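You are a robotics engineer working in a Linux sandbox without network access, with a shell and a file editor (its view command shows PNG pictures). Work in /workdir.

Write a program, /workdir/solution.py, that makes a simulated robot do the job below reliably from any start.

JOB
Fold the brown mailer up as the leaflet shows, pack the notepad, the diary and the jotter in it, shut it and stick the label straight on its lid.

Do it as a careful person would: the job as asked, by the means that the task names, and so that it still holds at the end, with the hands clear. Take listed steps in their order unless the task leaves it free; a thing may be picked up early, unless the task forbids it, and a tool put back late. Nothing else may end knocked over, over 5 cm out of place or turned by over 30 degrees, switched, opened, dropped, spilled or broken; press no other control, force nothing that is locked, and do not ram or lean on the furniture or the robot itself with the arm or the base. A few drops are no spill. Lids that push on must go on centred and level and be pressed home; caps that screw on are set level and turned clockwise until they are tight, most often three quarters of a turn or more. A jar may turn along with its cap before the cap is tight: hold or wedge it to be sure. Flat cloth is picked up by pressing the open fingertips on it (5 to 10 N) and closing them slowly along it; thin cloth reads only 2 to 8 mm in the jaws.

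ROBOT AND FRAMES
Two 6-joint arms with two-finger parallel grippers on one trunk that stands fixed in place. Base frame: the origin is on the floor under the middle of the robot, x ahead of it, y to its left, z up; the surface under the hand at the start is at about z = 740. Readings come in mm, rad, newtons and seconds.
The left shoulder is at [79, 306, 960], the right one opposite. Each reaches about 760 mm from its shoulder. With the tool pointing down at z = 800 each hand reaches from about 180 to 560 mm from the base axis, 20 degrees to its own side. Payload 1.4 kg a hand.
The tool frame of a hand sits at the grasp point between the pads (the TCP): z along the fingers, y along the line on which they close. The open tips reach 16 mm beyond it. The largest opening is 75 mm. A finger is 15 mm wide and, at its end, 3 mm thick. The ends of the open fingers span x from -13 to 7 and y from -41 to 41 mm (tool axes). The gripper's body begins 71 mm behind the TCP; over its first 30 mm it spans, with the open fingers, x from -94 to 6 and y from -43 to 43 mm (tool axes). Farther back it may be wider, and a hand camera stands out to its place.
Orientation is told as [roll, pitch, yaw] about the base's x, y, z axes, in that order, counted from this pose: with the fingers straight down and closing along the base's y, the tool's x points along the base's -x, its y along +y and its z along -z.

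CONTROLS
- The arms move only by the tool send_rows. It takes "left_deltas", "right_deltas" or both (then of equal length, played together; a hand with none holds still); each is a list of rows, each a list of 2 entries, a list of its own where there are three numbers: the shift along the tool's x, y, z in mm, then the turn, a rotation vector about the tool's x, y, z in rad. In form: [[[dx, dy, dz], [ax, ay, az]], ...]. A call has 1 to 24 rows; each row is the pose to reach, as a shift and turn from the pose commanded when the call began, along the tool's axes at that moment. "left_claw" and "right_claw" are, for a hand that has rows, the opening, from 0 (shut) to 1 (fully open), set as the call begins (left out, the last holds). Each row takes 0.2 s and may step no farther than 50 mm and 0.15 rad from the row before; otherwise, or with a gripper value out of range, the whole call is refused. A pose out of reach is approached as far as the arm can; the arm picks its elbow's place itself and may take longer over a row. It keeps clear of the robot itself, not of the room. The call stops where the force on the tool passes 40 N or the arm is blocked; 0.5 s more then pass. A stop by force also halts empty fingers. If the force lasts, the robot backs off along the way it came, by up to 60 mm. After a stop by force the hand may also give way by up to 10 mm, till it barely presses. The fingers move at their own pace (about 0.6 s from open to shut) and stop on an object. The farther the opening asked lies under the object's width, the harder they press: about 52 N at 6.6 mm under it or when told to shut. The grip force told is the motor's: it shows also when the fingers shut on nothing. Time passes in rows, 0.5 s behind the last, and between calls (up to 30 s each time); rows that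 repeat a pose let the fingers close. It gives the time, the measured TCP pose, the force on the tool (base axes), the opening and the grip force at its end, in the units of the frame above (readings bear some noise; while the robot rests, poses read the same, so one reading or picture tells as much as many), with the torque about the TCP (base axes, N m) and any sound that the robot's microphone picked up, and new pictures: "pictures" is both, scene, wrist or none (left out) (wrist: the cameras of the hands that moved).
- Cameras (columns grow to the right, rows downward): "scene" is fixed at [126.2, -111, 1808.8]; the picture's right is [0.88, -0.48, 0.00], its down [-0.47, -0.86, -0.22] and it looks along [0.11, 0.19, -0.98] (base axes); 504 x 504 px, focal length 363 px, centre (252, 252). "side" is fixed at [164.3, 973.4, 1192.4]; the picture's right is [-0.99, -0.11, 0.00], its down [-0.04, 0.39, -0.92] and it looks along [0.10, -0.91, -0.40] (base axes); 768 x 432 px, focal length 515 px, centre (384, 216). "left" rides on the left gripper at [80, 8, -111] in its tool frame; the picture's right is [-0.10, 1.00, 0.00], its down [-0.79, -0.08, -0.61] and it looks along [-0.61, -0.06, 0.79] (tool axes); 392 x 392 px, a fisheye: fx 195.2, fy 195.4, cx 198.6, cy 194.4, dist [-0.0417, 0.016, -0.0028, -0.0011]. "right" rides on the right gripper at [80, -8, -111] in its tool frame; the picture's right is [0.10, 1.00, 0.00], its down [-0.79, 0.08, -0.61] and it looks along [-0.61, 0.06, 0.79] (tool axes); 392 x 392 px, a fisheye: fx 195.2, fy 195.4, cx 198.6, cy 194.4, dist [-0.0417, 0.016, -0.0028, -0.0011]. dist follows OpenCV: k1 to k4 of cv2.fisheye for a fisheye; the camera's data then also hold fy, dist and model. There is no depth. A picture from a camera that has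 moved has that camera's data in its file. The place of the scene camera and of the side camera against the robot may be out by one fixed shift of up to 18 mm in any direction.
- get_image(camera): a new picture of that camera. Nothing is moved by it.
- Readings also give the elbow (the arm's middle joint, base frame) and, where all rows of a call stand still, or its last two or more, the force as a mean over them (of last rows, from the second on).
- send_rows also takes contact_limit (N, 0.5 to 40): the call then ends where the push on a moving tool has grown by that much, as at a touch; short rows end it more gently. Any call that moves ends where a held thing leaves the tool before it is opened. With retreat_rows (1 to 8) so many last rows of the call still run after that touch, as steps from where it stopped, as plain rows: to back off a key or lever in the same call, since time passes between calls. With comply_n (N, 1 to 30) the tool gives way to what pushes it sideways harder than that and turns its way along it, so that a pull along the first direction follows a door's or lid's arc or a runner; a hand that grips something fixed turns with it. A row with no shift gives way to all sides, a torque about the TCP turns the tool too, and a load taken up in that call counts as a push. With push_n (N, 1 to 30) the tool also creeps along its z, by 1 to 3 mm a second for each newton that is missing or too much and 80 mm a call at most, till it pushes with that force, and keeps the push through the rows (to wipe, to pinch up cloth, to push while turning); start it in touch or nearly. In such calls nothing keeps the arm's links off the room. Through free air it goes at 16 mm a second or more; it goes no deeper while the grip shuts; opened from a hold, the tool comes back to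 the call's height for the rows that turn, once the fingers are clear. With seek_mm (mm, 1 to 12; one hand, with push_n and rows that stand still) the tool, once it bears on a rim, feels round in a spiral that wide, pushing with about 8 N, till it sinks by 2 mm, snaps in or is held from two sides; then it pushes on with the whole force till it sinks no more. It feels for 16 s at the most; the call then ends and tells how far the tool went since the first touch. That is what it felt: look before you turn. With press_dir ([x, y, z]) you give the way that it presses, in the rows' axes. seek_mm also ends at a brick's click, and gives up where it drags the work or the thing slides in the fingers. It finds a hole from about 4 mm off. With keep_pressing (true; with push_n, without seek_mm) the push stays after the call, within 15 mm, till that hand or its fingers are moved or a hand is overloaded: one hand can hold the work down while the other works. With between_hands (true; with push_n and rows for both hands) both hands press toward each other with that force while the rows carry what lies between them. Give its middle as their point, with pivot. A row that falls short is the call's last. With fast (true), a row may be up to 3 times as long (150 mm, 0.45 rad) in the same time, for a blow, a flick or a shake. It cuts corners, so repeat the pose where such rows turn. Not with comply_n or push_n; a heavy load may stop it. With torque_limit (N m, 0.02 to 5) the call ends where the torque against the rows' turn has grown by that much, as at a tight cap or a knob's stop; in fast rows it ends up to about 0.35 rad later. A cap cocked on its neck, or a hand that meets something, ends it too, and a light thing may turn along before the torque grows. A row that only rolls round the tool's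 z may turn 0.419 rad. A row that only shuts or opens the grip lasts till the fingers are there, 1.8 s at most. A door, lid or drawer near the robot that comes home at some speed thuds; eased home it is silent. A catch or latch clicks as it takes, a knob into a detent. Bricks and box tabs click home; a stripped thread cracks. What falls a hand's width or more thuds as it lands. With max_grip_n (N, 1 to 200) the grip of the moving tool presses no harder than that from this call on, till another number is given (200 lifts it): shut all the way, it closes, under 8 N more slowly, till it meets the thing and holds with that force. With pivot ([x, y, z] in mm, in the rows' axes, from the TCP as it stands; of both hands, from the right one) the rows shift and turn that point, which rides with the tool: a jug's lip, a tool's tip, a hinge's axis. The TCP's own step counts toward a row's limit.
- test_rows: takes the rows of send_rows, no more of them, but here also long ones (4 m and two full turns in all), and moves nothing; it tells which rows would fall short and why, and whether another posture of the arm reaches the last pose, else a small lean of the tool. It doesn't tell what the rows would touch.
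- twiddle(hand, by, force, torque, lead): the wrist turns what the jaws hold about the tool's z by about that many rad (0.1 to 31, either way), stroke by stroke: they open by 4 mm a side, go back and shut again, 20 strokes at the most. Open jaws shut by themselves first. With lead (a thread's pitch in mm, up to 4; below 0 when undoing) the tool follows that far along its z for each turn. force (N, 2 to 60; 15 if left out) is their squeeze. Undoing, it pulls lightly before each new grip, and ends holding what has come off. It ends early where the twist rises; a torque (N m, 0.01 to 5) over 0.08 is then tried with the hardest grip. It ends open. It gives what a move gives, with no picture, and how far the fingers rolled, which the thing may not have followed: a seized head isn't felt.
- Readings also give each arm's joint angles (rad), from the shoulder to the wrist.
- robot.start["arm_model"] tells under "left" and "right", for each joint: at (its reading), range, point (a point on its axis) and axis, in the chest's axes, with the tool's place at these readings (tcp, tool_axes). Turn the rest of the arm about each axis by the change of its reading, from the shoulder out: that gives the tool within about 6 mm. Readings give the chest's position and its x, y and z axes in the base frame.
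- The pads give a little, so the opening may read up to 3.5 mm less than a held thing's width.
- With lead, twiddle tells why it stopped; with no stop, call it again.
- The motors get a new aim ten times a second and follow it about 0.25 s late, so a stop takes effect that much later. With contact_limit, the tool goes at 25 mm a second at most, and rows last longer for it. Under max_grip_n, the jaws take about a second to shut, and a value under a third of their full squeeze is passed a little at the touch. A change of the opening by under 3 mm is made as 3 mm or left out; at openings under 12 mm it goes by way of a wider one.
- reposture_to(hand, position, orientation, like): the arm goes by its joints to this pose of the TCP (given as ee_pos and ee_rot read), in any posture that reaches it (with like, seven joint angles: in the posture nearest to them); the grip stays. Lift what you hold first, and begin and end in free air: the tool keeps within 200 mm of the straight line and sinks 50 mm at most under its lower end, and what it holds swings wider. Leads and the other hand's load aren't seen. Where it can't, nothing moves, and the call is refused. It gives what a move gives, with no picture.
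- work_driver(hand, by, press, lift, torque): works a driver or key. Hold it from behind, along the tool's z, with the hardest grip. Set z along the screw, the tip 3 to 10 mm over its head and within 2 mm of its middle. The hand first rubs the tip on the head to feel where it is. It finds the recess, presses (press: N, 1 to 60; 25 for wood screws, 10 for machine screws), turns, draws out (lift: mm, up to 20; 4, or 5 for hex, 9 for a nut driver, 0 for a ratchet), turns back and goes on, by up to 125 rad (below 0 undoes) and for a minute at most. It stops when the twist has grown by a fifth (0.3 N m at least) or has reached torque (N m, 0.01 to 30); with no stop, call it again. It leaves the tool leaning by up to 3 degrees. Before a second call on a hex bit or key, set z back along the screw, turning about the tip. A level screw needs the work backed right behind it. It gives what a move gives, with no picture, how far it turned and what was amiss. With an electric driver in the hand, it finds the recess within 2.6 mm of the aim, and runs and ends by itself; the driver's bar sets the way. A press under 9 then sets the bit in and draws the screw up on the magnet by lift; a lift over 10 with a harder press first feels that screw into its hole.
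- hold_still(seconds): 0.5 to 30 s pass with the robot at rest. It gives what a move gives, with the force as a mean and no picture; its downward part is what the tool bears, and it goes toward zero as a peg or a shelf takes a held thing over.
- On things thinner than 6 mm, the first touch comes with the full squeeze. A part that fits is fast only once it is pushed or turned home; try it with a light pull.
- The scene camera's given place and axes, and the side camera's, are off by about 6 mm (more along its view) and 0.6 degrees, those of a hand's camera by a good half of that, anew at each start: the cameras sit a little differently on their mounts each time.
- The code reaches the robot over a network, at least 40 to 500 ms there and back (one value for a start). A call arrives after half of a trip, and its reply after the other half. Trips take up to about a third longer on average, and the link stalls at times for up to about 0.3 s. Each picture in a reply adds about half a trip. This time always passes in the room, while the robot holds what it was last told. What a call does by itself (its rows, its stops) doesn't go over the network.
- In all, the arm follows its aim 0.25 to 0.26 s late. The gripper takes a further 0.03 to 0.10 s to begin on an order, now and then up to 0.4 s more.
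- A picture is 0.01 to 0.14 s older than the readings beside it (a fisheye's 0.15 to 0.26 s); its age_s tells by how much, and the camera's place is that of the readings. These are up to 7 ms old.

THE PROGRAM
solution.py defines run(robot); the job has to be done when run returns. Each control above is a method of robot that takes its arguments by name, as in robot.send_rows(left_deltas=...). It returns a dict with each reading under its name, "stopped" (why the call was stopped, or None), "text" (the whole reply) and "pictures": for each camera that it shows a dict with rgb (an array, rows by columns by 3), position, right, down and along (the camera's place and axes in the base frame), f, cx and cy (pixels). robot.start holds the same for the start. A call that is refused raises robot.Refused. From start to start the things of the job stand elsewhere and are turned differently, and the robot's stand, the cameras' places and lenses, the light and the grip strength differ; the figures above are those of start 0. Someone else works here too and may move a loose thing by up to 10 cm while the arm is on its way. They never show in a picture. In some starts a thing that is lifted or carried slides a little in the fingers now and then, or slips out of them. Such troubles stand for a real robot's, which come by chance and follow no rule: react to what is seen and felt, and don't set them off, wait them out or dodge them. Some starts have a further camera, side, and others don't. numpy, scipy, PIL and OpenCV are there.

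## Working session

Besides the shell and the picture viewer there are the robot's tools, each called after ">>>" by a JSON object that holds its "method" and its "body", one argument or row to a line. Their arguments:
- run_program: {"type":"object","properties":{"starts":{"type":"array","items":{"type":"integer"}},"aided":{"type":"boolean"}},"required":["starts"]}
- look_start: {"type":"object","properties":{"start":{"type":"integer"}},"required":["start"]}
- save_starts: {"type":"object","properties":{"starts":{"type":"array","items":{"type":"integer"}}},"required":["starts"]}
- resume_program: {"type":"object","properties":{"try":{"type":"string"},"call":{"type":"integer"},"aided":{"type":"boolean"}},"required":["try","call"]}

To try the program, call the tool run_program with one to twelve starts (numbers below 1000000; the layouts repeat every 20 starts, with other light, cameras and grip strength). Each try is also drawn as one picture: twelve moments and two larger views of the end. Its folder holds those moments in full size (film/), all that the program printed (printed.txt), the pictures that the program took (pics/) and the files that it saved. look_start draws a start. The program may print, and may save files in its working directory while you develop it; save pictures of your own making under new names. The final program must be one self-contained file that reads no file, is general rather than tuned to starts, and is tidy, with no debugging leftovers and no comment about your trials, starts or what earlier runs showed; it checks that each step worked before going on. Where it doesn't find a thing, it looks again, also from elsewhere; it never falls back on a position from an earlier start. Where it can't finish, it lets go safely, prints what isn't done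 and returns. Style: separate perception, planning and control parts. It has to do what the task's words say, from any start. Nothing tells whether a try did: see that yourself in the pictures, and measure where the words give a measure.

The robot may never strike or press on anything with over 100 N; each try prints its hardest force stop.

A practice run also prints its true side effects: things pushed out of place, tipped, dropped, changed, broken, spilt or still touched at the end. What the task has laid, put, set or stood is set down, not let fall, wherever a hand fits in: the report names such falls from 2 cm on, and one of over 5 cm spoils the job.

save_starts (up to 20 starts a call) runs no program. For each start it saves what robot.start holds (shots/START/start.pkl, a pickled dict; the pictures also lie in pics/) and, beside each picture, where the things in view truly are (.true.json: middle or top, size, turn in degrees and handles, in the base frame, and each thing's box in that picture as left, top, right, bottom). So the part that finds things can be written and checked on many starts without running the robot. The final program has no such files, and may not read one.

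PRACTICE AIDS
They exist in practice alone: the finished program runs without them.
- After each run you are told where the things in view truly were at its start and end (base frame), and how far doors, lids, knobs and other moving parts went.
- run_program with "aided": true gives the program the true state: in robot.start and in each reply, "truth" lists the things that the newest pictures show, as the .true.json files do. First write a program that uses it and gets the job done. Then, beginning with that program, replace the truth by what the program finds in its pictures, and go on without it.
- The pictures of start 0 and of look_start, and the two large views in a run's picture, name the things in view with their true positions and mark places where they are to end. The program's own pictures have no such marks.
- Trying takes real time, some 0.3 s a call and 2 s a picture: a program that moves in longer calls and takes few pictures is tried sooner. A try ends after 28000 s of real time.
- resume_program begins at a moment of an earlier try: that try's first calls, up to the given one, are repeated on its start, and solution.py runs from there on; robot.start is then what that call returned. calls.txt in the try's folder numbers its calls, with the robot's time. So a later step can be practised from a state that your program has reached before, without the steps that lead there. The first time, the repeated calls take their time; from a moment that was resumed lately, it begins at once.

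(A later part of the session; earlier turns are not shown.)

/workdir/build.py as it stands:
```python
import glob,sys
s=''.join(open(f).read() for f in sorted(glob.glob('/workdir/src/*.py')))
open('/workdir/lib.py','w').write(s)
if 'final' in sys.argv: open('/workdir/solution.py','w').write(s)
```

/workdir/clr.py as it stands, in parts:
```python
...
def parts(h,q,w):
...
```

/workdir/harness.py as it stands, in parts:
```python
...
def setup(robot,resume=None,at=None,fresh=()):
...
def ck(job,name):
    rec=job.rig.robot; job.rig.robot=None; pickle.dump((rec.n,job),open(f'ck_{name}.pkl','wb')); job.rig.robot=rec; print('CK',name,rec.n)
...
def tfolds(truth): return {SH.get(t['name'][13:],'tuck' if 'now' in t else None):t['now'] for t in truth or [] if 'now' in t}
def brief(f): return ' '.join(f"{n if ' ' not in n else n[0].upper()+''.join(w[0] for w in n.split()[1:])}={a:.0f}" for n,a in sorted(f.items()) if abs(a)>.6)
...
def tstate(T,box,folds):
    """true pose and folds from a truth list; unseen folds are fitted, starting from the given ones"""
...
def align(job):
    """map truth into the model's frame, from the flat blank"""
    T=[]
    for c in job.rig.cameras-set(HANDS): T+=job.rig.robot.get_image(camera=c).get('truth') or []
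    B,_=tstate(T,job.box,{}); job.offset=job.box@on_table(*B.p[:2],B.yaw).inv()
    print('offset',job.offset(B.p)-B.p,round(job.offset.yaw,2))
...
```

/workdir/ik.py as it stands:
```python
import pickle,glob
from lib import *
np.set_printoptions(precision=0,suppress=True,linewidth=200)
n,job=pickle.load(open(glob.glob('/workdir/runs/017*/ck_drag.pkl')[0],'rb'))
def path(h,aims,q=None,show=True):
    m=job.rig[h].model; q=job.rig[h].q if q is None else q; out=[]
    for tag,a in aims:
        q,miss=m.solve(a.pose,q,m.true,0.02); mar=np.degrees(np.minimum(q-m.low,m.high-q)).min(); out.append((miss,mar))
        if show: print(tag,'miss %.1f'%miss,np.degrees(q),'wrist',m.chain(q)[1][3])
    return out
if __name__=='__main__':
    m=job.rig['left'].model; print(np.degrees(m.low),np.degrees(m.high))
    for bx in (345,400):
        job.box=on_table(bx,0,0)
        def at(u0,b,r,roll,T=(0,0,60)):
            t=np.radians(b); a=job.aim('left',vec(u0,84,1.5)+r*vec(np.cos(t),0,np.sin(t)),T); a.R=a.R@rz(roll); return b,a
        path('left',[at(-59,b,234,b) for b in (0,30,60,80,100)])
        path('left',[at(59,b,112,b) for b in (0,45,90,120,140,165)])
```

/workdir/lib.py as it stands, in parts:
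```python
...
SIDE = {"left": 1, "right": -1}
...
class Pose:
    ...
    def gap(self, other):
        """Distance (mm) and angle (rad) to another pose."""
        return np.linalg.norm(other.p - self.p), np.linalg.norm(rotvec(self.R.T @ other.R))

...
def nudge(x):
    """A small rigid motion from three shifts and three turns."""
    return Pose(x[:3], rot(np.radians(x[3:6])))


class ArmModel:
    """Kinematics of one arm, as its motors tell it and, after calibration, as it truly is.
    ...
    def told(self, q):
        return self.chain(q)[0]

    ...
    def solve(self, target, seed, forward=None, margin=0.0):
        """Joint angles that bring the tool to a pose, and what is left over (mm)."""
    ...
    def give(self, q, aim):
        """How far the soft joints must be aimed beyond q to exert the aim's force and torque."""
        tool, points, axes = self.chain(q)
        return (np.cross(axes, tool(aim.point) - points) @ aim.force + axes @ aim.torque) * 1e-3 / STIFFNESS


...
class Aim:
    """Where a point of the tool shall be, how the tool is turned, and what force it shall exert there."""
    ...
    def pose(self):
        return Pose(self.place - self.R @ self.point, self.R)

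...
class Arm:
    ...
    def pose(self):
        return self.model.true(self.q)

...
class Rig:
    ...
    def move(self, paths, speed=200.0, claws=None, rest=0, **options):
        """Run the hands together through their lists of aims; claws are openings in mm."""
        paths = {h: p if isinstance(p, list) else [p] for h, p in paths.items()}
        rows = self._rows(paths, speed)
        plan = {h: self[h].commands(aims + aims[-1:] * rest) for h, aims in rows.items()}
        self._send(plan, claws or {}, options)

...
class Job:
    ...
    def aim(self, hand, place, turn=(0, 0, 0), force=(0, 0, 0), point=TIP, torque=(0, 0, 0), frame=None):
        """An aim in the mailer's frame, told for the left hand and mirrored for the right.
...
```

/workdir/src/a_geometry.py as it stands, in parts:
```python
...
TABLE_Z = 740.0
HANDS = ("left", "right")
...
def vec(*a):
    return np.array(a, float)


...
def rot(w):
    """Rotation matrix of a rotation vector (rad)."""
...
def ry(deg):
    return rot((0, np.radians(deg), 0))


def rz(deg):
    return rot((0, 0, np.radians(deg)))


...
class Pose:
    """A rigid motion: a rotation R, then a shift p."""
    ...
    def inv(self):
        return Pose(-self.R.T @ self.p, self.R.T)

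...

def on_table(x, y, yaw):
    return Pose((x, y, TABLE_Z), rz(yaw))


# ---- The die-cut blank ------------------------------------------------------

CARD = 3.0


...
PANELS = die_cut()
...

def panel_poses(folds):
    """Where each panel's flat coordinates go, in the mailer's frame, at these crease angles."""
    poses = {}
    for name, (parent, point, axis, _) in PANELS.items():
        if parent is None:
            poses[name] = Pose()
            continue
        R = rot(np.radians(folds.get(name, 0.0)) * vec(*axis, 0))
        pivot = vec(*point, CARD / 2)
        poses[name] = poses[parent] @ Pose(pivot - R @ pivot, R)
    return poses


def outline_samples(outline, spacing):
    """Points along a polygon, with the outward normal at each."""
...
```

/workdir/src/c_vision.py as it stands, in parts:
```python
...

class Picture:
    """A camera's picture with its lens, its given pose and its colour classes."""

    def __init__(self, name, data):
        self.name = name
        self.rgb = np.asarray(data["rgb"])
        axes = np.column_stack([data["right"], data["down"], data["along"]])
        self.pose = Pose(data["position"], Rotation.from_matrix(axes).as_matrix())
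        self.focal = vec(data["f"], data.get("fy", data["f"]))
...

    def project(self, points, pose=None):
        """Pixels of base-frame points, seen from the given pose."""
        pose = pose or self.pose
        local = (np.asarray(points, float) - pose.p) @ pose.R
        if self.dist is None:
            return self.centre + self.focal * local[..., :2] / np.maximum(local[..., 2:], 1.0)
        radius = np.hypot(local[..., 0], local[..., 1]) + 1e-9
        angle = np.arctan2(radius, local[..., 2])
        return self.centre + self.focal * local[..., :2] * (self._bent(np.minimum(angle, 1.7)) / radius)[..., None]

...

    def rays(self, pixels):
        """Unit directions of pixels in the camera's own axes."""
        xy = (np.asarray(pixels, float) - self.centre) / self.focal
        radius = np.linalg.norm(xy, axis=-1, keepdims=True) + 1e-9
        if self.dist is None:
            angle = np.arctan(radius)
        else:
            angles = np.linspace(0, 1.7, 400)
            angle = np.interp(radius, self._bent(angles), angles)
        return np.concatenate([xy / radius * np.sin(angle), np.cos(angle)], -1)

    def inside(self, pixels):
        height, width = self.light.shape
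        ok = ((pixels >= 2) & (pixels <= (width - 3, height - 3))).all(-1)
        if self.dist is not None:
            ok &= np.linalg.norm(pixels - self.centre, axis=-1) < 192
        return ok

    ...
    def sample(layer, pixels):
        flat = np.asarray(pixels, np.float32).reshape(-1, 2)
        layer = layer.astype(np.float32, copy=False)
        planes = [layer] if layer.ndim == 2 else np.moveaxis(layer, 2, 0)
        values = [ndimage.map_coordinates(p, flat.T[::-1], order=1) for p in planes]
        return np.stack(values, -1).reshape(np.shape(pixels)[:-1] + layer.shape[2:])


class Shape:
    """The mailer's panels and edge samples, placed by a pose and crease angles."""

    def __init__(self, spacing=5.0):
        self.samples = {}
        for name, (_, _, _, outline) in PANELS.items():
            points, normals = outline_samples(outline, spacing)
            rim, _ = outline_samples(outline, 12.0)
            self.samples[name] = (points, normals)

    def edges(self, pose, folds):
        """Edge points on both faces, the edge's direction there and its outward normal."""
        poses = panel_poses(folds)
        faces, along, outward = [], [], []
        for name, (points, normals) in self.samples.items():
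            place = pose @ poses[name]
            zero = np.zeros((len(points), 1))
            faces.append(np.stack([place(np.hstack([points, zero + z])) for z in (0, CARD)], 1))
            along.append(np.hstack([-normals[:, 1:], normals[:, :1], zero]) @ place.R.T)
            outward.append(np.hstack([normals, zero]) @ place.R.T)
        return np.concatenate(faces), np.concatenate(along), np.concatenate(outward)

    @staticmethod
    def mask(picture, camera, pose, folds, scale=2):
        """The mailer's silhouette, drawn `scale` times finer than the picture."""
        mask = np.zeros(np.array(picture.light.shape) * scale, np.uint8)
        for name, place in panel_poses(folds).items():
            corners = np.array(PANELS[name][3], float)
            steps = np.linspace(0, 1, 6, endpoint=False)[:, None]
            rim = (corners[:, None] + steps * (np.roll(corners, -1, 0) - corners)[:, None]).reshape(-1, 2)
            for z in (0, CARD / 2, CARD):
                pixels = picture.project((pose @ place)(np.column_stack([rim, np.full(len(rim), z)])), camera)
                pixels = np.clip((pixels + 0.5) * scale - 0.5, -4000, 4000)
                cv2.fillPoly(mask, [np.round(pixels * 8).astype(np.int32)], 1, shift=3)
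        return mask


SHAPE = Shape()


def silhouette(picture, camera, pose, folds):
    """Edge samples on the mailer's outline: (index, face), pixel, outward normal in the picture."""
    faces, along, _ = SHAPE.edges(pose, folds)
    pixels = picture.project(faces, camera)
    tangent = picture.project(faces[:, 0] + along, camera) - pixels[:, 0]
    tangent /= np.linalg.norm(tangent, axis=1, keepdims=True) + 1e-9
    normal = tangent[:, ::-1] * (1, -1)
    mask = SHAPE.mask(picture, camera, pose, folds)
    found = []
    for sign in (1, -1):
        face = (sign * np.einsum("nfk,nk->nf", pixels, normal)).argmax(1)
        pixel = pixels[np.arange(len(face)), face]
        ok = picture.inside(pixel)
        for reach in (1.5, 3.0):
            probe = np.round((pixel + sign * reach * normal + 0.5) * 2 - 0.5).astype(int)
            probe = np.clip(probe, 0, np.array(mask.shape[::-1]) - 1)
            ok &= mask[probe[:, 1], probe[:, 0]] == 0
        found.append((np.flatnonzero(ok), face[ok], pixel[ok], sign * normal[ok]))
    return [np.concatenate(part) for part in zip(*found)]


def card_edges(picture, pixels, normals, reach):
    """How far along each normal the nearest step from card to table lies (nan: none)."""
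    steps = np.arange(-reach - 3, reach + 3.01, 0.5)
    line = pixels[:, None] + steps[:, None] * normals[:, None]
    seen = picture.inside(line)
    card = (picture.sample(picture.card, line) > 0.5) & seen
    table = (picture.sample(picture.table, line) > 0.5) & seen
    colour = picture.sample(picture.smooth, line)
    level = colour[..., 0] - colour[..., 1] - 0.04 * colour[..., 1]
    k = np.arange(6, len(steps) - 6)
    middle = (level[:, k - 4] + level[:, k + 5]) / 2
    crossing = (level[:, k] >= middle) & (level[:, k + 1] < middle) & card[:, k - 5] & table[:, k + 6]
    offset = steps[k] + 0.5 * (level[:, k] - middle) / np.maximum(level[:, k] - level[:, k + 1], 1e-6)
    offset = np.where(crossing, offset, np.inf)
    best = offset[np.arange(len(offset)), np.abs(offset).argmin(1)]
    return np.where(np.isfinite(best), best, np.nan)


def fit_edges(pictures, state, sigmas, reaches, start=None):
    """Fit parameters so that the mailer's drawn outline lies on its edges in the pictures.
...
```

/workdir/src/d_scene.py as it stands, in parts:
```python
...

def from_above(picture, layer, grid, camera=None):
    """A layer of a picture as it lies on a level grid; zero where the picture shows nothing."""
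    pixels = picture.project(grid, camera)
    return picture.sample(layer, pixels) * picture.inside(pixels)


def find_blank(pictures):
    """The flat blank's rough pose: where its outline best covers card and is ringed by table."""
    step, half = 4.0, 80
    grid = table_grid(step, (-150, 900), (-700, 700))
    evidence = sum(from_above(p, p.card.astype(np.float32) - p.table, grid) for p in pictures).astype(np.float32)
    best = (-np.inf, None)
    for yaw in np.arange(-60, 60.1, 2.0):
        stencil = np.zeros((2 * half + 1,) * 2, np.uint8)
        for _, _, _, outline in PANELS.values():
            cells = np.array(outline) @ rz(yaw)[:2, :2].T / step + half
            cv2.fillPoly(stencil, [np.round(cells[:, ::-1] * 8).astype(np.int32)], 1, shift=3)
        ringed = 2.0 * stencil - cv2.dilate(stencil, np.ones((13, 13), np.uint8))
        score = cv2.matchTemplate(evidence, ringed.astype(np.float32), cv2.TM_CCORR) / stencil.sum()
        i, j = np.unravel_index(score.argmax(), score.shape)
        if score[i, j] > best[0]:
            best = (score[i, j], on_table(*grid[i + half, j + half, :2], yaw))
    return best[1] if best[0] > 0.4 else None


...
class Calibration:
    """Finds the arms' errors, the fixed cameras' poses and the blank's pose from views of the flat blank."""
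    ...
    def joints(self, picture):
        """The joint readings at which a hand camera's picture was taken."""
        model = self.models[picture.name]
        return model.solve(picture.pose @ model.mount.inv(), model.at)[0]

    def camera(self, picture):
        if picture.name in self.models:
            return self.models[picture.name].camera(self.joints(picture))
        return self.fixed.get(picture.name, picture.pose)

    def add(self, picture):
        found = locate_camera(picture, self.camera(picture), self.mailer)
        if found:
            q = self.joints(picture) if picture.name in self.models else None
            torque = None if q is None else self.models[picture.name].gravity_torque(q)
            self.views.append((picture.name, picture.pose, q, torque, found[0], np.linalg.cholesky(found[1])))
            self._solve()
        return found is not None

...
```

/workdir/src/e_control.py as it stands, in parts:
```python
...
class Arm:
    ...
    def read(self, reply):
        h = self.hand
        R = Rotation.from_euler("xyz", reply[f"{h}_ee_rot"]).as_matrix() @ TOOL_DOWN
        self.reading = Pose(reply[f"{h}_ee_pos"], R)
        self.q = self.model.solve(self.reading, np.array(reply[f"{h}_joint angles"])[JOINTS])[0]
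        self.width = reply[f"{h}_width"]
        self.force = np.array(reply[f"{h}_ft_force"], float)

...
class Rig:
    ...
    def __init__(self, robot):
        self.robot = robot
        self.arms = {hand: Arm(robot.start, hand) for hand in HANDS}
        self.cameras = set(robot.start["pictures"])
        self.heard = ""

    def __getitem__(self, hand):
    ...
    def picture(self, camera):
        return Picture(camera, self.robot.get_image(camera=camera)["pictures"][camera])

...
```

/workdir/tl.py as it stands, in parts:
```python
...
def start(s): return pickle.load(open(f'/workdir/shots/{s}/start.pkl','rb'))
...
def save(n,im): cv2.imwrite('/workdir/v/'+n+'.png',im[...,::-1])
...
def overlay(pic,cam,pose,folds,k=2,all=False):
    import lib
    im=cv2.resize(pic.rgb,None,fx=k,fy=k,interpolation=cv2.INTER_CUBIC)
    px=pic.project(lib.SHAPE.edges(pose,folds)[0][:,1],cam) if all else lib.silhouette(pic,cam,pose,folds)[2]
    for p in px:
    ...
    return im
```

```bash
cd /workdir; python3 - <<'E'
s=open('src/c_vision.py').read()
a=s.index('class Picture'); b=s.index('    def project')
s=s[:a]+'''TABLE_TINT = vec(-0.41, 0.04)       # log(red / green) and log(green / blue) of the teal table top


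def tints(rgb):
    red, green, blue = np.moveaxis(rgb, -1, 0)
    return np.log(red / green), np.log(green / blue)


def white_balance(rgb):
    """The gains that take a camera's colour cast out, found from the table top."""
    warm, yellow = tints(np.asarray(rgb, np.float32)[::2, ::2] + 2.0)
    table = (np.abs(warm - TABLE_TINT[0]) < 0.2) & (np.abs(yellow - TABLE_TINT[1]) < 0.15)
    if table.sum() < 500:
        return np.ones(3, np.float32)
    return np.exp(vec(TABLE_TINT[0] - np.median(warm[table]), 0, np.median(yellow[table]) - TABLE_TINT[1]), dtype=np.float32)


class Picture:
    """A camera's picture with its lens, its given pose and its colour classes."""

    def __init__(self, name, data, gains):
        self.name = name
        self.rgb = np.asarray(data["rgb"])
        axes = np.column_stack([data["right"], data["down"], data["along"]])
        self.pose = Pose(data["position"], Rotation.from_matrix(axes).as_matrix())
        self.focal = vec(data["f"], data.get("fy", data["f"]))
        self.centre = vec(data["cx"], data["cy"]) - 0.5
        self.dist = np.array(data["dist"], float) if data.get("model") == "fisheye" else None
        self.smooth = (cv2.GaussianBlur(self.rgb.astype(np.float32), (0, 0), 0.6) + 2.0) * gains
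        self.light = self.smooth.mean(2)
        self.warm, self.yellow = warm, yellow = tints(self.smooth)
        self.table = (warm < -0.07) & (warm > -0.8) & (np.abs(yellow) < 0.25) & (self.light > 22)
        self.card = (warm > 0.11) & (warm + yellow > 0.33) & (yellow > 0.15) & (self.light > 25)
        self.evidence = cv2.resize(self.card.astype(np.float32) - self.table, None, fx=0.5, fy=0.5,
                                   interpolation=cv2.INTER_AREA)

'''+s[b:]
a=s.index('class Shape'); b=s.index('SHAPE = Shape()')
s=s[:a]+'''class Shape:
    """The mailer's panels and edge samples, placed by a pose and crease angles."""

    def __init__(self, spacing=5.0):
        self.samples = {name: outline_samples(panel[3], spacing) for name, panel in PANELS.items()}
        self.rims = {}
        for name, panel in PANELS.items():
            corners = np.array(panel[3], float)
            sides = zip(corners, np.roll(corners, -1, 0))
            self.rims[name] = np.vstack([np.linspace(a, b, 1 + int(np.linalg.norm(b - a) / 20), endpoint=False)
                                         for a, b in sides])
        self.cuts = np.cumsum([len(rim) for rim in self.rims.values()])[:-1]

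    def edges(self, pose, folds):
        """Edge points on both faces, and the edge's direction there."""
        faces, along = [], []
        for name, place in panel_poses(folds, pose).items():
            points, normals = self.samples[name]
            under = points @ place.R[:, :2].T + place.p
            faces.append(np.stack([under, under + CARD * place.R[:, 2]], 1))
            along.append(normals[:, ::-1] * (-1, 1) @ place.R[:, :2].T)
        return np.concatenate(faces), np.concatenate(along)

    def outlines(self, pose, folds, depth=CARD / 2):
        return np.vstack([self.rims[name] @ place.R[:, :2].T + place((0, 0, depth))
                          for name, place in panel_poses(folds, pose).items()])

    def mask(self, picture, camera, outlines, scale):
        """The silhouette of outlines, drawn `scale` times finer than the picture."""
        mask = np.zeros((np.array(picture.light.shape) * scale).astype(int), np.uint8)
        for outline in outlines:
            pixels = np.clip((picture.project(outline, camera) + 0.5) * scale - 0.5, -4000, 4000)
            for rim in np.split(np.round(pixels * 8).astype(np.int32), self.cuts):
                cv2.fillPoly(mask, [rim], 1, shift=3)
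        return mask

    def overlap(self, pictures, cameras, pose, folds):
        """How many more card pixels than table pixels the mailer would cover."""
        outlines = [self.outlines(pose, folds)]
        return 4 * sum(p.evidence[self.mask(p, c, outlines, 0.5) > 0].sum() for p, c in zip(pictures, cameras))


'''+s[b:]
s=s.replace("faces, along, _ = SHAPE.edges(pose, folds)","faces, along = SHAPE.edges(pose, folds)")
s=s.replace("mask = SHAPE.mask(picture, camera, pose, folds)","mask = SHAPE.mask(picture, camera, [SHAPE.outlines(pose, folds, z) for z in (0, CARD / 2, CARD)], 2)")
s=s.replace("card = (picture.sample(picture.card, line) > 0.5) & seen","card = (picture.sample(picture.card, line) > 0.5) & seen")
s=s.replace('''        layer = layer.astype(np.float32, copy=False)
        planes = [layer] if layer.ndim == 2 else np.moveaxis(layer, 2, 0)
        values = [ndimage.map_coordinates(p, flat.T[::-1], order=1) for p in planes]
        return np.stack(values, -1).reshape(np.shape(pixels)[:-1] + layer.shape[2:])''','''        return cv2.remap(layer.astype(np.float32, copy=False), np.asarray(pixels, np.float32), None, cv2.INTER_LINEAR)''')
s=s.replace('''        flat = np.asarray(pixels, np.float32).reshape(-1, 2)
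''','''        """A layer's values at a two-dimensional array of pixels."""
''')
open('src/c_vision.py','w').write(s)
s=open('src/a_geometry.py').read()
s=s.replace('''def panel_poses(folds):
    """Where each panel's flat coordinates go, in the mailer's frame, at these crease angles."""''','''def panel_poses(folds, floor=Pose()):
    """Where each panel's flat coordinates go at these crease angles."""''')
s=s.replace("poses[name] = Pose()\n","poses[name] = floor\n")
s=s.replace('''        R = rot(np.radians(folds.get(name, 0.0)) * vec(*axis, 0))
        pivot = vec(*point, CARD / 2)
        poses[name] = poses[parent] @ Pose(pivot - R @ pivot, R)''','''        poses[name] = poses[parent]
        if folds.get(name):
            R, pivot = rot(np.radians(folds[name]) * vec(*axis, 0)), vec(*point, CARD / 2)
            poses[name] = poses[parent] @ Pose(pivot - R @ pivot, R)''')
s=s.replace('''def on_table(x, y, yaw):
    return Pose((x, y, TABLE_Z), rz(yaw))
''','''def on_table(x, y, yaw):
    return Pose((x, y, TABLE_Z), rz(yaw))


def about(point, R):
    """A turn about an axis through a point."""
    return Pose(point - R @ point, R)
''')
s+='''

def tipped(box, tilt):
    """The mailer's pose when its floor is raised by tilt about the back crease."""
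    return box @ about(vec(59, 0, 0), ry(tilt))
'''
open('src/a_geometry.py','w').write(s)
s=open('src/d_scene.py').read()
s+='''

def track(pictures, cameras, play, box, angles, ranges, travel):
    """The mailer's pose and angles (its creases and its "tilt"), starting from what they are thought to be.

    play: how far each camera may be from its pose (mm); ranges: the angles that may have changed much, each
    with its lowest and highest value; travel: how far the mailer may have slid (mm).  Also gives the share
    of the outline in view that was matched.
    """
    def overlap(place, values):
        return SHAPE.overlap(pictures, cameras, tipped(place, values.get("tilt", 0.0)), values)

    def best(options, costs):
        return options[int(np.argmax([overlap(*option) - cost for option, cost in zip(options, costs)]))]

    expected = dict(angles)
    for step in (8.0, 4.0):
        for name, (low, high) in ranges.items():
            values = np.r_[angles[name], np.arange(low, high, step) if step > 4 else angles[name] + vec(-8, -4, 4, 8)]
            box, angles = best([(box, {**angles, name: v}) for v in values], np.abs(values - expected[name]))
        for axis in np.diag([1, 1, 0.3]):
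            shifts = np.linspace(-1, 1, 9) * travel * step / 8
            box, angles = best([(box @ Pose(d * axis * (1, 1, 0), rz(d * axis[2])), angles) for d in shifts],
                               4 * np.abs(shifts))

    names = [name for name, angle in angles.items() if angle or name in ranges]
    sigmas = np.r_[6, 6, 2, [6 if name in ranges else 3 for name in names], np.outer(play, [1] * 3 + [0.2] * 3).ravel()]

    def fitted(x):
        return box @ Pose((x[0], x[1], 0), rz(x[2])), {**angles, **{n: angles[n] + a for n, a in zip(names, x[3:])}}

    def state(x):
        place, values = fitted(x)
        moved = [c @ nudge(d) for c, d in zip(cameras, x[3 + len(names):].reshape(-1, 6))]
        return moved, tipped(place, values.get("tilt", 0.0)), values

    x, _, matched, drawn = fit_edges(pictures, state, sigmas, [8, 5, 3, 2])
    return *fitted(x), matched / max(drawn, 1)
'''
open('src/d_scene.py','w').write(s)
s=open('src/e_control.py').read()
s=s.replace('''        self.cameras = set(robot.start["pictures"])
''','''        self.cameras = set(robot.start["pictures"])
        self.gains = {name: white_balance(data["rgb"]) for name, data in robot.start["pictures"].items()}
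''').replace('["pictures"][camera])','["pictures"][camera], self.gains[camera])')
open('src/e_control.py','w').write(s)
E
python3 build.py
cat > t38.py <<'E'
from harness import *
import tl,re,time
np.set_printoptions(precision=1,suppress=True,linewidth=200)
d=glob.glob(f'runs/{sys.argv[1]}*')[0]; use=sys.argv[2].split(',')
n,job=pickle.load(open(d+'/ck_drag.pkl','rb'))
st=tl.start(15); G={c:white_balance(p['rgb']) for c,p in st['pictures'].items()}
fs=sorted(glob.glob(d+'/pics/p*.pkl')); groups=[]; 
for f in fs:
    k,c=re.search(r'p(\d+)_(\w+)\.pkl',f).groups()
    if c=='side': groups.append({})
    if groups: groups[-1][c]=(int(k),pickle.load(open(f,'rb')))
groups=[g for g in groups if len(g)==4]
E={66:{'left wing':(20,0,60)},78:{'back':(45,0,90)},85:{'tilt':(35,0,70)},94:{'tilt':(0,0,0),'front':(95,0,120)},99:{'front':(90,40,110)},107:{'front':(55,0,100)},119:{'front':(90,40,110)},
126:{'left front ear':(88,-50,120)},133:{'left back ear':(88,-50,120),'back':(40,20,70)},150:{'right front ear':(88,-50,120)},157:{'right back ear':(88,-50,120),'back':(35,20,70)},168:{'right outer':(40,0,90)},191:{'back':(88,30,100)},
205:{'right outer':(90,30,95),'right top':(80,0,100),'right inner':(100,0,110)},227:{'back':(88,30,100),'left outer':(90,30,95),'left top':(80,0,100),'left inner':(100,0,110)}}
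angles={}; ims=[]
for g in groups:
    k=g['right'][0]; T=sum([g[c][1]['truth'] or [] for c in g],[]); box=g['right'][1]['box']
    B,f=tstate(T,job.offset.inv()@box,g['right'][1]['folds']); B=job.offset@B; seen=tfolds(T)
    P=[Picture(c,g[c][1]['pic'],G[c]) for c in use]; C=[job.calibration.camera(p) for p in P]
    ranges={}
    for n,(e,lo,hi) in E.get(k,{}).items():
        angles[n]=e
        if hi>lo: ranges[n]=(lo,hi)
    t=time.time(); b,angles,q=track(P,C,[1.5 if p.name in HANDS else .5 for p in P],box,angles,ranges,24); t=time.time()-t
    e=B.inv()@tipped(b,angles.get('tilt',0))
    print(k,f'{t:.1f}s q{q:.2f} prior',(B.inv()@box).p[:2],'err',e.p,round(e.yaw,1),' '.join(f"{brief({n:a})}"+(f"({seen[n]:.0f})" if n in seen else '') for n,a in angles.items() if a))
    if str(k) in sys.argv[3:]: ims.append(np.hstack([cv2.resize(tl.overlay(p,c,tipped(b,angles.get('tilt',0)),angles),(520,520)) for p,c in zip(P,C)]))
if ims: tl.save('a',np.vstack(ims))
E
python3 t38.py 103 scene,left,right
```

```text
42 0.2s q0.71 prior [ 9.7 -1.5] err [ 0.5 -0.2 -1. ] -0.0 
51 0.2s q0.71 prior [ 7.4 -1.1] err [ 0.5 -0.3 -0.9] 0.1 
66 0.1s q0.71 prior [ 0.  -0.1] err [ 1.5  0.5 -1. ] 0.1 Lw=14(14)
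78 0.2s q0.48 prior [-2.5 -1.5] err [-0.7 -0.1 -0.4] 0.0 Lw=14(16) back=46(45)
85 0.2s q0.54 prior [16.  0.] err [ 1.6 -0.2 -0.6] 0.2 Lw=14(16) back=43(42) tilt=43
94 0.2s q0.46 prior [-0.1  0.5] err [-0.1 -0.8 -0.6] -0.0 Lw=15(16) back=42(41) front=100(99)
99 0.2s q0.45 prior [0.5 0.7] err [-0.  -0.9 -0.4] 0.2 Lw=16 back=42(41) front=89(89)
107 0.2s q0.59 prior [2.3 1.1] err [-0.7 -0.6 -0.5] 0.2 Lw=15(16) back=41 front=53(52)
119 0.2s q0.42 prior [-0.5 -0.1] err [-0.4  0.5 -0.4] 0.1 Lw=17 back=42(41) front=88(90)
126 0.2s q0.48 prior [-0.1 -0.1] err [-1.2  0.1 -0.7] 0.1 Lw=16 back=41(41) front=83(82) Lfe=88(86)
133 0.3s q0.39 prior [0.5 0.3] err [ 0.1  0.3 -0.3] 0.1 Lw=16(15) back=31(31) front=82(82) Lfe=88 Lbe=89(90)
143 0.2s q0.51 prior [ 0.  -0.1] err [-0.8  1.  -0.6] 0.1 Lw=16 back=32(31) front=88(90) Lfe=88(86) Lbe=89(90)
150 0.2s q0.57 prior [ 0.1 -0. ] err [-0.8  1.1 -0.6] 0.0 Lw=16 back=32 front=88(90) Lfe=88(86) Lbe=90(90) Rfe=90(89)
157 0.3s q0.51 prior [0.  0.1] err [ 0.9  1.1 -0.7] 0.0 Lw=16 back=32 front=88(90) Lfe=88(86) Lbe=90(90) Rfe=91 (0)
168 0.3s q0.52 prior [-0.4 -7.3] err [-0.9  1.2 -0.7] 0.0 Lw=16 back=35(35) front=89(90) Lfe=88(86) Lbe=90(90) Rfe=90(89) Rbe=1 Ro=40
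180 0.3s q0.55 prior [0.  0.4] err [-1.  -1.6 -0.5] 0.3 Lw=15 back=35(35) front=88(90) Lfe=88(86) Lbe=91(90) Rfe=90(89) Rbe=2(1) Ro=39(39)
191 0.2s q0.44 prior [ 4.4 -2. ] err [-2.8  1.4 -0.6] 0.4 Lw=15(4) back=87(85) front=89 Lfe=88(86) Lbe=91(90) Rfe=90(89)  Ro=35(34)
205 0.3s q0.47 prior [2.4 0.1] err [-1.1 -1.5 -0.7] 0.1 Lw=10(10) back=83(82) front=89(90) Lfe=88 Lbe=92 Rfe=90(90) (-57) Ro=87(90) Rt=86(80) Ri=104(100)
227 0.4s q0.48 prior [-10.9  -2.8] err [-1.5 -1.6 -1.6] 0.1 Lw=9 back=68 front=88(90) Lfe=88(87) Lbe=91(89) Rfe=90(90) (-20) Ro=87(90) Rt=85(80) Ri=103(100) Lo=53(52) (23) Li=93(61)
```

```bash
cd /workdir
cat > t39.py <<'E'
from harness import *
import clr
np.set_printoptions(precision=0,suppress=True,linewidth=200)
def load(run):
    A=pickle.load(open(glob.glob(f'runs/{run}*/aims.pkl')[0],'rb')); S={}
    for st,h,box,a,w,n in A:
        name=st[-1] if st else f'run{n}'
        B=box.inv(); loc=Aim(B(a.place),B.R@a.R,B.R@a.force,a.point); L=S.setdefault((name,h),[])
        if not L or L[-1][0].pose.gap(loc.pose)[0]>25 or L[-1][0].pose.gap(loc.pose)[1]>.2 or np.linalg.norm(L[-1][0].force-loc.force)>5: L.append((loc,w))
    return S
M={h:ArmModel(__import__('tl').start(15),h) for h in HANDS}
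for m in M.values(): m.errors=m.errors*0
def test(h,L,box):
    m=M[h]; q=m.at; worst=(99,'')
    for a,w in L:
        a=Aim(box(a.place),box.R@a.R,box.R@a.force,a.point); q,miss=m.solve(a.pose,q)
        if miss>1: j=np.argmin(np.minimum(q-m.low,m.high-q)); return -9,(str(j+1) if min(q[j]-m.low[j],m.high[j]-q[j])<.01 else 'r')
        j=q+m.give(q,a); mar=np.degrees(np.minimum(j-m.low,m.high-j)); worst=min(worst,(mar.min(),str(mar.argmin()+1)))
        c=m.told(j)((85,8*SIDE[h],-118))
        if 780<c[2]<866 and c[0]<184: return -9,'P'
    return worst
if __name__=='__main__':
    S=load(sys.argv[1]); yaw=float(sys.argv[2]); xs=range(310,431,30); ys=range(-90,181,45)
    print('y',list(ys),'for x',list(xs))
    for (n,h),L in S.items():
        if n.startswith('run') or n in('drag','hold','lift_off','let_go'): continue
        rows=[''.join('.' if (t:=test(h,L,on_table(x,y,yaw)))[0]>3 else t[1] for y in ys) for x in xs]
        if set(''.join(rows))!={'.'}: print(f'{n:20s}',h[0],' '.join(rows))
E
time python3 t39.py 103 5
```

```text
y [-90, -45, 0, 45, 90, 135, 180] for x [310, 340, 370, 400, 430]
_run_module_as_main  l PPPP664 PPPP644 r.PP4rr 3rrrrrr rr3rrrr
_run_module_as_main  r PPPPPP3 PPPPPrr PPPrr3r .rr33rr r3rrrrr
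real	0m10.319s
user	0m10.141s
sys	0m0.135s
```

```bash
cd /workdir; sed -i "s/name=st\[-1\] if st else f'run{n}'/st=[x for x in st if hasattr(Job,x)]; name=st[-1] if st else f'run{n}'/" t39.py; time python3 t39.py 103 5
```

```text
y [-90, -45, 0, 45, 90, 135, 180] for x [310, 340, 370, 400, 430]
pry                  l ....... ....... r...... rrrr..r rrrrrrr
pry                  r ......r .....rr ....rrr ..rrrrr rrrrrrr
raise_back_wall      l ......4 .....43 3...rr3 rrrr33r 33rrrrr
raise_back_wall      r ......r .....rr ....rr3 ...rr33 rrrrr33
tip_back             l ......6 ......4 ......4 .....44 .....4r
raise_front_wall     r 3...... 3...... ....... ....... .......
overfold_front_wall  l PPPP... ....... ....... ....... .......
fold_ear             l ....... ....... ....... ....... ......4
fold_ear             r ....... ....... ....... ....... 4r....r
hold_floor           r PPPPPPP PPPPPP. PPPPP.. ....... .......
take_lid             l ......4 .....44 .....44 ....444 ..rr444
take_lid             r PPPPP.. PPPPP.. PPPPP.. ....... .......
roll_side            r PPPPPPP PPPPPPP PPPP... ....... .......
roll_side            l PPPPPP6 PPPPPPP ..PPPPP ....... .......
under_flap           r PPPPPPP PPPPPPP PPP.... ....... .......
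under_flap           l PPPPP64 .....66 ......6 ......6 ......4
real	0m21.616s
user	0m21.503s
sys	0m0.088s
```

```bash
cd /workdir; cat > t40.py <<'E'
from t39 import *
S=load(sys.argv[1])
A=('pry','raise_back_wall','tip_back'); skip=('drag','hold','lift_off','let_go')
for nm,sel,xs in (('A',lambda n:n in A,(310,335,360)),('B',lambda n:n not in A+skip and not n.startswith('run'),(360,380,400))):
  for yaw in (-8,5,15,25):
    o=[]
    for x in xs:
        r=''
        for y in (-100,-50,0,50,100,150,190):
            bad=[(t,n,h) for (n,h),L in S.items() if sel(n) and (t:=test(h,L,on_table(x,y,yaw)))[0]<2]
            r+='.   ' if not bad else f'{bad[0][1][:1]}{bad[0][2][0].upper()}{bad[0][0][1]} '
        o.append(r)
    print(nm,f'{yaw:3d}','| '.join(o))
box=on_table(390,60,10); clr.job.box=box
for (n,h),L in S.items():
    if h=='right':
        m=clr.job.rig[h].model; q=m.at; P=[]
        for a,w in L:
            q,_=m.solve(Aim(box(a.place),box.R@a.R,point=a.point).pose,q,m.true); P.append(box.inv()(np.vstack(list(clr.parts(h,q,w).values()))))
        P=np.vstack(P); P=P[P[:,2]<82]; P=P[P[:,1]<-150]
        if len(P): print(n,[(u,int(-P[(P[:,0]>=u)&(P[:,0]<u+40),1].min())) for u in range(-200,280,40) if ((P[:,0]>=u)&(P[:,0]<u+40)).any()])
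E
time python3 t40.py 103
```

```text
A  -8 pLr rRP rRP rL4 rL3 rLr rL4 | pLr pLr rL4 rL3 rLr rLr rLr | pLr pLr pLr pLr rL4 rLr pRr 
A   5 tR6 .   .   .   .   pRr pRr | .   .   .   .   .   pRr pRr | pLr .   .   .   pRr pRr pRr 
A  15 tR6 .   .   .   pRr pRr pRr | tR6 .   .   pRr pRr pRr pRr | tR6 .   pRr pRr pRr pRr pRr 
A  25 tR6 tR6 .   pRr pRr pRr pRr | tR6 tR6 pRr pRr pRr pRr pRr | tR6 pRr pRr pRr pRr pRr pRr 
B  -8 hRP hRP hRP hRP hRP rL4 rL4 | hRP hRP hRP hRP tL4 rL4 rL4 | hRP hRP hRP tL4 fL4 rL4 rL4 
B   5 hRP hRP hRP hRP hRP tL4 tL4 | rRP .   .   .   tL4 tL4 tL4 | .   .   .   .   tL4 tL4 tL4 
B  15 rR6 rLP rLP rLP rLP rLP fRr | fR3 fR4 fR3 fRr fR3 fR3 fRr | fR4 fRr fR3 fR3 fRr fRr fR3 
B  25 rR6 rR6 fL6 fRr fRr fRr fRr | rR6 fL6 fL6 fR3 fRr fR3 fRr | rR6 fL6 fRr fR3 fR3 fRr oRr 
drag [(0, 150), (40, 150), (80, 150)]
lift_off [(-200, 221), (-160, 242), (-120, 231), (-80, 233), (-40, 251), (0, 251), (40, 171), (80, 157)]
raise_back_wall [(-120, 153)]
overfold_front_wall [(0, 231), (40, 231)]
fold_ear [(-120, 179), (-80, 247), (-40, 249), (0, 250), (40, 247), (80, 259), (120, 261), (160, 258), (200, 254)]
raise_side [(-80, 312), (-40, 313), (0, 281)]
behind_flap [(-40, 252), (0, 245)]
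roll_side [(-40, 249), (0, 242)]
under_flap [(-40, 154)]
real	0m46.153s
user	0m45.778s
sys	0m0.158s
```

```bash
cd /workdir; cp -r src src_old; cp harness.py harness_old.py
python3 - <<'E'
s=open('src/c_vision.py').read()
s=s.replace('''    """A camera's picture with its lens, its given pose and its colour classes."""''','''    """A camera's picture with its lens, its pose (as given, and as calibrated) and its colour classes."""''')
s=s.replace('''        self.pose = Pose(data["position"], Rotation.from_matrix(axes).as_matrix())''','''        self.given = self.pose = Pose(data["position"], Rotation.from_matrix(axes).as_matrix())''')
s=s.replace('''"""Pixels of base-frame points, seen from the given pose."""''','''"""The pixels of base-frame points."""''')
a=s.index('    def rays'); b=s.index('    def inside'); s=s[:a]+s[b:]
s=s.replace('''        return cv2.remap(layer.astype(np.float32, copy=False), np.asarray(pixels, np.float32), None, cv2.INTER_LINEAR)
''','''        return cv2.remap(layer.astype(np.float32, copy=False), np.asarray(pixels, np.float32), None, cv2.INTER_LINEAR)

    def at(self, layer, points):
        """A layer's values at a two-dimensional array of base-frame points; zero outside the picture."""
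        pixels = self.project(points)
        return self.sample(layer, pixels) * self.inside(pixels)
''')
open('src/c_vision.py','w').write(s)
s=open('src/d_scene.py').read()
a=s.index('def from_above'); b=s.index('def find_blank'); s=s[:a]+s[b:]
s=s.replace("from_above(p, p.card.astype(np.float32) - p.table, grid)","p.at(p.card.astype(np.float32) - p.table, grid)")
s=s.replace("model.solve(picture.pose @ model.mount.inv()","model.solve(picture.given @ model.mount.inv()").replace("self.fixed.get(picture.name, picture.pose)","self.fixed.get(picture.name, picture.given)").replace("self.views.append((picture.name, picture.pose,","self.views.append((picture.name, picture.given,")
open('src/d_scene.py','w').write(s)
E
python3 build.py
cat > solution.py <<'E'
import sys; sys.path.insert(0,'/workdir'); from harness import *
@guard
def run(robot):
    job,rec=setup(robot); rig=job.rig; self=job; t0=time.process_time()
    self.box = on_table(340, 0, 0)
    rig.move({h: self.aim(h, (-20, 330, 200)) for h in HANDS}, rest=1, claws=dict.fromkeys(HANDS, 0))
    first=[rig.picture(c) for c in sorted(rig.cameras)]
    blank = find_blank([p for p in first if p.name!='side']); print('blank',blank.p,blank.yaw)
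    self.calibration = cal = Calibration({h: rig[h].model for h in HANDS}, blank)
    print([cal.add(p) for p in first if p.name not in HANDS])
    self.box = on_table(np.clip(blank.p[0],330,370), 0.6 * blank.p[1], 0)
    P=list(first)
    for i,view in enumerate((((0, 150, 130), (0, 0, 0)), ((-20, 130, 110), (-70, 0, 35)), ((70, 130, 110), (-25, 25, 20)),
                 ((10, 130, 100), (30, 0, 40)), ((-30, 170, 110), (-50, -10, 5)), ((30, 100, 100), (0, 10, 15)),
                 ((20, 100, 40), (-45, 15, 25)), ((0, 90, 35), (0, 0, 10)))):
        if i==6: self.box=on_table(np.clip(blank.p[0],330,370), blank.p[1], 0)
        rig.move({h: self.aim(h, *view) for h in HANDS}, rest=1)
        P+=[rig.picture(h) for h in HANDS]; print([cal.add(p) for p in P[-2:]],end='')
    print([cal.add(p) for p in first if p.name in HANDS])
    P.append(rig.picture('scene'))
    self.box=cal.mailer; align(job); ck(job,'survey'); print('cpu',time.process_time()-t0)
E
```

```text
(no output)
```

>>> {"method": "run_program", "body": {
  "starts": [0,1,2,3,5,6,8,10,12,14,17,18],
  "aided": true
}}

```text
start 0: the program ran to its end; ended at 49 s after 32 calls; force stops 0; side effects: none; picture: runs/104_start0/film.png
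truly, at the start (base frame, mm): brown mailer middle [283.0, 55.0, 741.0], turned -73.0 degrees; notepad middle [237.0, 468.0, 748.0], turned -161.0 degrees; brown mailer inside top [287.0, 56.0, 743.0], turned -73.0 degrees; diary middle [304.0, 347.0, 748.0], turned 148.0 degrees; jotter middle [506.0, 322.0, 748.0], turned -61.0 degrees; label middle [294.0, -278.0, 815.0], turned -73.0 degrees; brown mailer front wall middle [200.0, 28.0, 741.0], turned to 0.0 degrees (shut 90.0, open 0.0); brown mailer right outer wall middle [325.0, -76.0, 741.0], turned to 0.0 degrees (shut 90.0, open 0.0); brown mailer right front ear middle [240.0, -96.0, 741.0], turned to -0.0 degrees (shut 90.0, open 0.0); brown mailer back wall middle [368.0, 81.0, 741.0], turned to -0.0 degrees (shut 90.0, open 0.0); brown mailer right wall top middle [335.0, -107.0, 741.0], turned to 0.0 degrees (shut 90.0, open 0.0); brown mailer right back ear middle [406.0, -44.0, 741.0], turned to 0.0 degrees (shut 90.0, open 0.0); brown mailer right inner wall middle [344.0, -138.0, 741.0], turned to 0.0 degrees (shut 90.0, open 0.0); brown mailer left inner wall middle [223.0, 247.0, 741.0], turned to 0.0 degrees (shut 90.0, open 0.0); brown mailer left back ear middle [327.0, 206.0, 741.0], turned to 0.0 degrees (shut 90.0, open 0.0); brown mailer left wall top middle [232.0, 217.0, 741.0], turned to 0.0 degrees (shut 90.0, open 0.0)
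truly, at the end (base frame, mm): brown mailer middle [283.0, 55.0, 741.0], turned -73.0 degrees; notepad middle [237.0, 468.0, 748.0], turned -161.0 degrees; brown mailer inside top [287.0, 56.0, 743.0], turned -73.0 degrees; diary middle [304.0, 347.0, 748.0], turned 148.0 degrees; jotter middle [506.0, 322.0, 748.0], turned -61.0 degrees; label middle [294.0, -278.0, 815.0], turned -73.0 degrees; brown mailer right outer wall middle [325.0, -76.0, 741.0], turned to 0.0 degrees (shut 90.0, open 0.0); brown mailer left back ear middle [327.0, 206.0, 741.0], turned to 0.0 degrees (shut 90.0, open 0.0); brown mailer right wall top middle [335.0, -107.0, 741.0], turned to 0.0 degrees (shut 90.0, open 0.0); brown mailer back wall middle [368.0, 81.0, 741.0], turned to -0.0 degrees (shut 90.0, open 0.0); brown mailer right back ear middle [406.0, -44.0, 741.0], turned to 0.0 degrees (shut 90.0, open 0.0); brown mailer right inner wall middle [344.0, -138.0, 741.0], turned to 0.0 degrees (shut 90.0, open 0.0); brown mailer left outer wall middle [242.0, 186.0, 741.0], turned to 0.0 degrees (shut 90.0, open 0.0); brown mailer right front ear middle [240.0, -96.0, 741.0], turned to -0.0 degrees (shut 90.0, open 0.0); brown mailer left lid wing middle [415.0, 220.0, 741.0], turned to 0.0 degrees (shut 90.0, open 0.0); brown mailer lid middle [450.0, 107.0, 741.0], turned to -0.0 degrees (shut 90.0, open 0.0)
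truly, parts that move: brown mailer front wall turns from 90 (shut) to 0 (open) degrees: 0 at the start, 0 to 0 on the way, 0 at the end; brown mailer right outer wall turns from 90 (shut) to 0 (open) degrees: 0 at the start, 0 to 0 on the way, 0 at the end; brown mailer right front ear turns from 90 (shut) to 0 (open) degrees: -0 at the start, -0 to -0 on the way, -0 at the end; brown mailer back wall turns from 90 (shut) to 0 (open) degrees: -0 at the start, -0 to -0 on the way, -0 at the end; brown mailer right wall top turns from 90 (shut) to 0 (open) degrees: 0 at the start, 0 to 0 on the way, 0 at the end; brown mailer right back ear turns from 90 (shut) to 0 (open) degrees: 0 at the start, 0 to 0 on the way, 0 at the end; brown mailer right inner wall turns from 90 (shut) to 0 (open) degrees: 0 at the start, 0 to 0 on the way, 0 at the end; brown mailer left inner wall turns from 90 (shut) to 0 (open) degrees: 0 at the start, 0 to 0 on the way, 0 at the end

start 1: the program ran to its end; ended at 62 s after 32 calls; force stops 0; side effects: none; picture: runs/104_start1/film.png
truly, at the start (base frame, mm): brown mailer middle [372.0, -110.0, 741.0], turned -75.0 degrees; notepad middle [590.0, 138.0, 748.0], turned 18.0 degrees; brown mailer inside top [376.0, -109.0, 743.0], turned -75.0 degrees; diary middle [588.0, 274.0, 748.0], turned 36.0 degrees; jotter middle [435.0, 228.0, 748.0], turned 89.0 degrees; label middle [449.0, -439.0, 815.0], turned -111.0 degrees; brown mailer right front ear middle [321.0, -259.0, 741.0], turned to -0.0 degrees (shut 90.0, open 0.0); brown mailer front wall middle [287.0, -132.0, 741.0], turned to 0.0 degrees (shut 90.0, open 0.0); brown mailer right outer wall middle [407.0, -243.0, 741.0], turned to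 0.0 degrees (shut 90.0, open 0.0); brown mailer right wall top middle [415.0, -275.0, 741.0], turned to 0.0 degrees (shut 90.0, open 0.0); brown mailer right inner wall middle [423.0, -306.0, 741.0], turned to 0.0 degrees (shut 90.0, open 0.0); brown mailer right back ear middle [489.0, -215.0, 741.0], turned to 0.0 degrees (shut 90.0, open 0.0); brown mailer back wall middle [458.0, -88.0, 741.0], turned to -0.0 degrees (shut 90.0, open 0.0); brown mailer left front ear middle [255.0, -5.0, 741.0], turned to -0.0 degrees (shut 90.0, open 0.0); brown mailer left outer wall middle [338.0, 23.0, 741.0], turned to 0.0 degrees (shut 90.0, open 0.0); brown mailer right lid wing middle [572.0, -181.0, 741.0], turned to 0.0 degrees (shut 90.0, open 0.0)
truly, at the end (base frame, mm): brown mailer middle [372.0, -110.0, 741.0], turned -75.0 degrees; notepad middle [590.0, 138.0, 748.0], turned 18.0 degrees; brown mailer inside top [376.0, -109.0, 743.0], turned -75.0 degrees; diary middle [588.0, 274.0, 748.0], turned 36.0 degrees; jotter middle [435.0, 228.0, 748.0], turned 89.0 degrees; label middle [449.0, -439.0, 815.0], turned -111.0 degrees; brown mailer right outer wall middle [407.0, -243.0, 741.0], turned to 0.0 degrees (shut 90.0, open 0.0); brown mailer left outer wall middle [338.0, 23.0, 741.0], turned to 0.0 degrees (shut 90.0, open 0.0); brown mailer left back ear middle [423.0, 38.0, 741.0], turned to 0.0 degrees (shut 90.0, open 0.0); brown mailer right wall top middle [415.0, -275.0, 741.0], turned to 0.0 degrees (shut 90.0, open 0.0); brown mailer right front ear middle [321.0, -259.0, 741.0], turned to -0.0 degrees (shut 90.0, open 0.0); brown mailer left wall top middle [329.0, 54.0, 741.0], turned to 0.0 degrees (shut 90.0, open 0.0); brown mailer back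 wall middle [458.0, -88.0, 741.0], turned to -0.0 degrees (shut 90.0, open 0.0); brown mailer right back ear middle [489.0, -215.0, 741.0], turned to 0.0 degrees (shut 90.0, open 0.0); brown mailer right inner wall middle [423.0, -306.0, 741.0], turned to 0.0 degrees (shut 90.0, open 0.0); brown mailer left inner wall middle [321.0, 85.0, 741.0], turned to 0.0 degrees (shut 90.0, open 0.0)
truly, parts that move: brown mailer right front ear turns from 90 (shut) to 0 (open) degrees: -0 at the start, -0 to -0 on the way, -0 at the end; brown mailer front wall turns from 90 (shut) to 0 (open) degrees: 0 at the start, 0 to 0 on the way, 0 at the end; brown mailer right outer wall turns from 90 (shut) to 0 (open) degrees: 0 at the start, 0 to 0 on the way, 0 at the end; brown mailer right wall top turns from 90 (shut) to 0 (open) degrees: 0 at the start, 0 to 0 on the way, 0 at the end; brown mailer right inner wall turns from 90 (shut) to 0 (open) degrees: 0 at the start, 0 to 0 on the way, 0 at the end; brown mailer right back ear turns from 90 (shut) to 0 (open) degrees: 0 at the start, 0 to 0 on the way, 0 at the end; brown mailer back wall turns from 90 (shut) to 0 (open) degrees: -0 at the start, -0 to -0 on the way, -0 at the end; brown mailer left front ear turns from 90 (shut) to 0 (open) degrees: -0 at the start, -0 to -0 on the way, -0 at the end

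start 2: the program ran to its end; ended at 50 s after 32 calls; force stops 0; side effects: none; picture: runs/104_start2/film.png
truly, at the start (base frame, mm): brown mailer middle [403.0, 29.0, 741.0], turned -122.0 degrees; notepad middle [375.0, 424.0, 748.0], turned -41.0 degrees; brown mailer inside top [406.0, 27.0, 743.0], turned -122.0 degrees; diary middle [430.0, 302.0, 748.0], turned 110.0 degrees; jotter middle [638.0, 253.0, 748.0], turned -19.0 degrees; label middle [423.0, -355.0, 815.0], turned -111.0 degrees; brown mailer left front ear middle [400.0, 186.0, 741.0], turned to -0.0 degrees (shut 90.0, open 0.0); label feeder middle [459.0, -369.0, 777.0], turned -111.0 degrees; brown mailer front wall middle [329.0, 76.0, 741.0], turned to 0.0 degrees (shut 90.0, open 0.0); brown mailer left outer wall middle [477.0, 145.0, 741.0], turned to -0.0 degrees (shut 90.0, open 0.0); brown mailer left wall top middle [494.0, 172.0, 741.0], turned to 0.0 degrees (shut 90.0, open 0.0); brown mailer left inner wall middle [511.0, 199.0, 741.0], turned to 0.0 degrees (shut 90.0, open 0.0); brown mailer right inner wall middle [295.0, -141.0, 741.0], turned to 0.0 degrees (shut 90.0, open 0.0); brown mailer left back ear middle [546.0, 93.0, 741.0], turned to 0.0 degrees (shut 90.0, open 0.0); brown mailer right wall top middle [312.0, -114.0, 741.0], turned to 0.0 degrees (shut 90.0, open 0.0); brown mailer right front ear middle [259.0, -35.0, 741.0], turned to -0.0 degrees (shut 90.0, open 0.0)
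truly, at the end (base frame, mm): brown mailer middle [403.0, 29.0, 741.0], turned -122.0 degrees; notepad middle [375.0, 424.0, 748.0], turned -41.0 degrees; brown mailer inside top [406.0, 27.0, 743.0], turned -122.0 degrees; diary middle [430.0, 302.0, 748.0], turned 110.0 degrees; jotter middle [638.0, 253.0, 748.0], turned -19.0 degrees; label middle [423.0, -355.0, 815.0], turned -111.0 degrees; brown mailer right outer wall middle [329.0, -87.0, 741.0], turned to -0.0 degrees (shut 90.0, open 0.0); brown mailer front wall middle [329.0, 76.0, 741.0], turned to 0.0 degrees (shut 90.0, open 0.0); brown mailer right back ear middle [406.0, -128.0, 741.0], turned to 0.0 degrees (shut 90.0, open 0.0); brown mailer left front ear middle [400.0, 186.0, 741.0], turned to -0.0 degrees (shut 90.0, open 0.0); brown mailer right wall top middle [312.0, -114.0, 741.0], turned to 0.0 degrees (shut 90.0, open 0.0); brown mailer left outer wall middle [477.0, 145.0, 741.0], turned to -0.0 degrees (shut 90.0, open 0.0); brown mailer back wall middle [477.0, -18.0, 741.0], turned to -0.0 degrees (shut 90.0, open 0.0); brown mailer right inner wall middle [295.0, -141.0, 741.0], turned to 0.0 degrees (shut 90.0, open 0.0); brown mailer right front ear middle [259.0, -35.0, 741.0], turned to -0.0 degrees (shut 90.0, open 0.0); brown mailer left wall top middle [494.0, 172.0, 741.0], turned to 0.0 degrees (shut 90.0, open 0.0)
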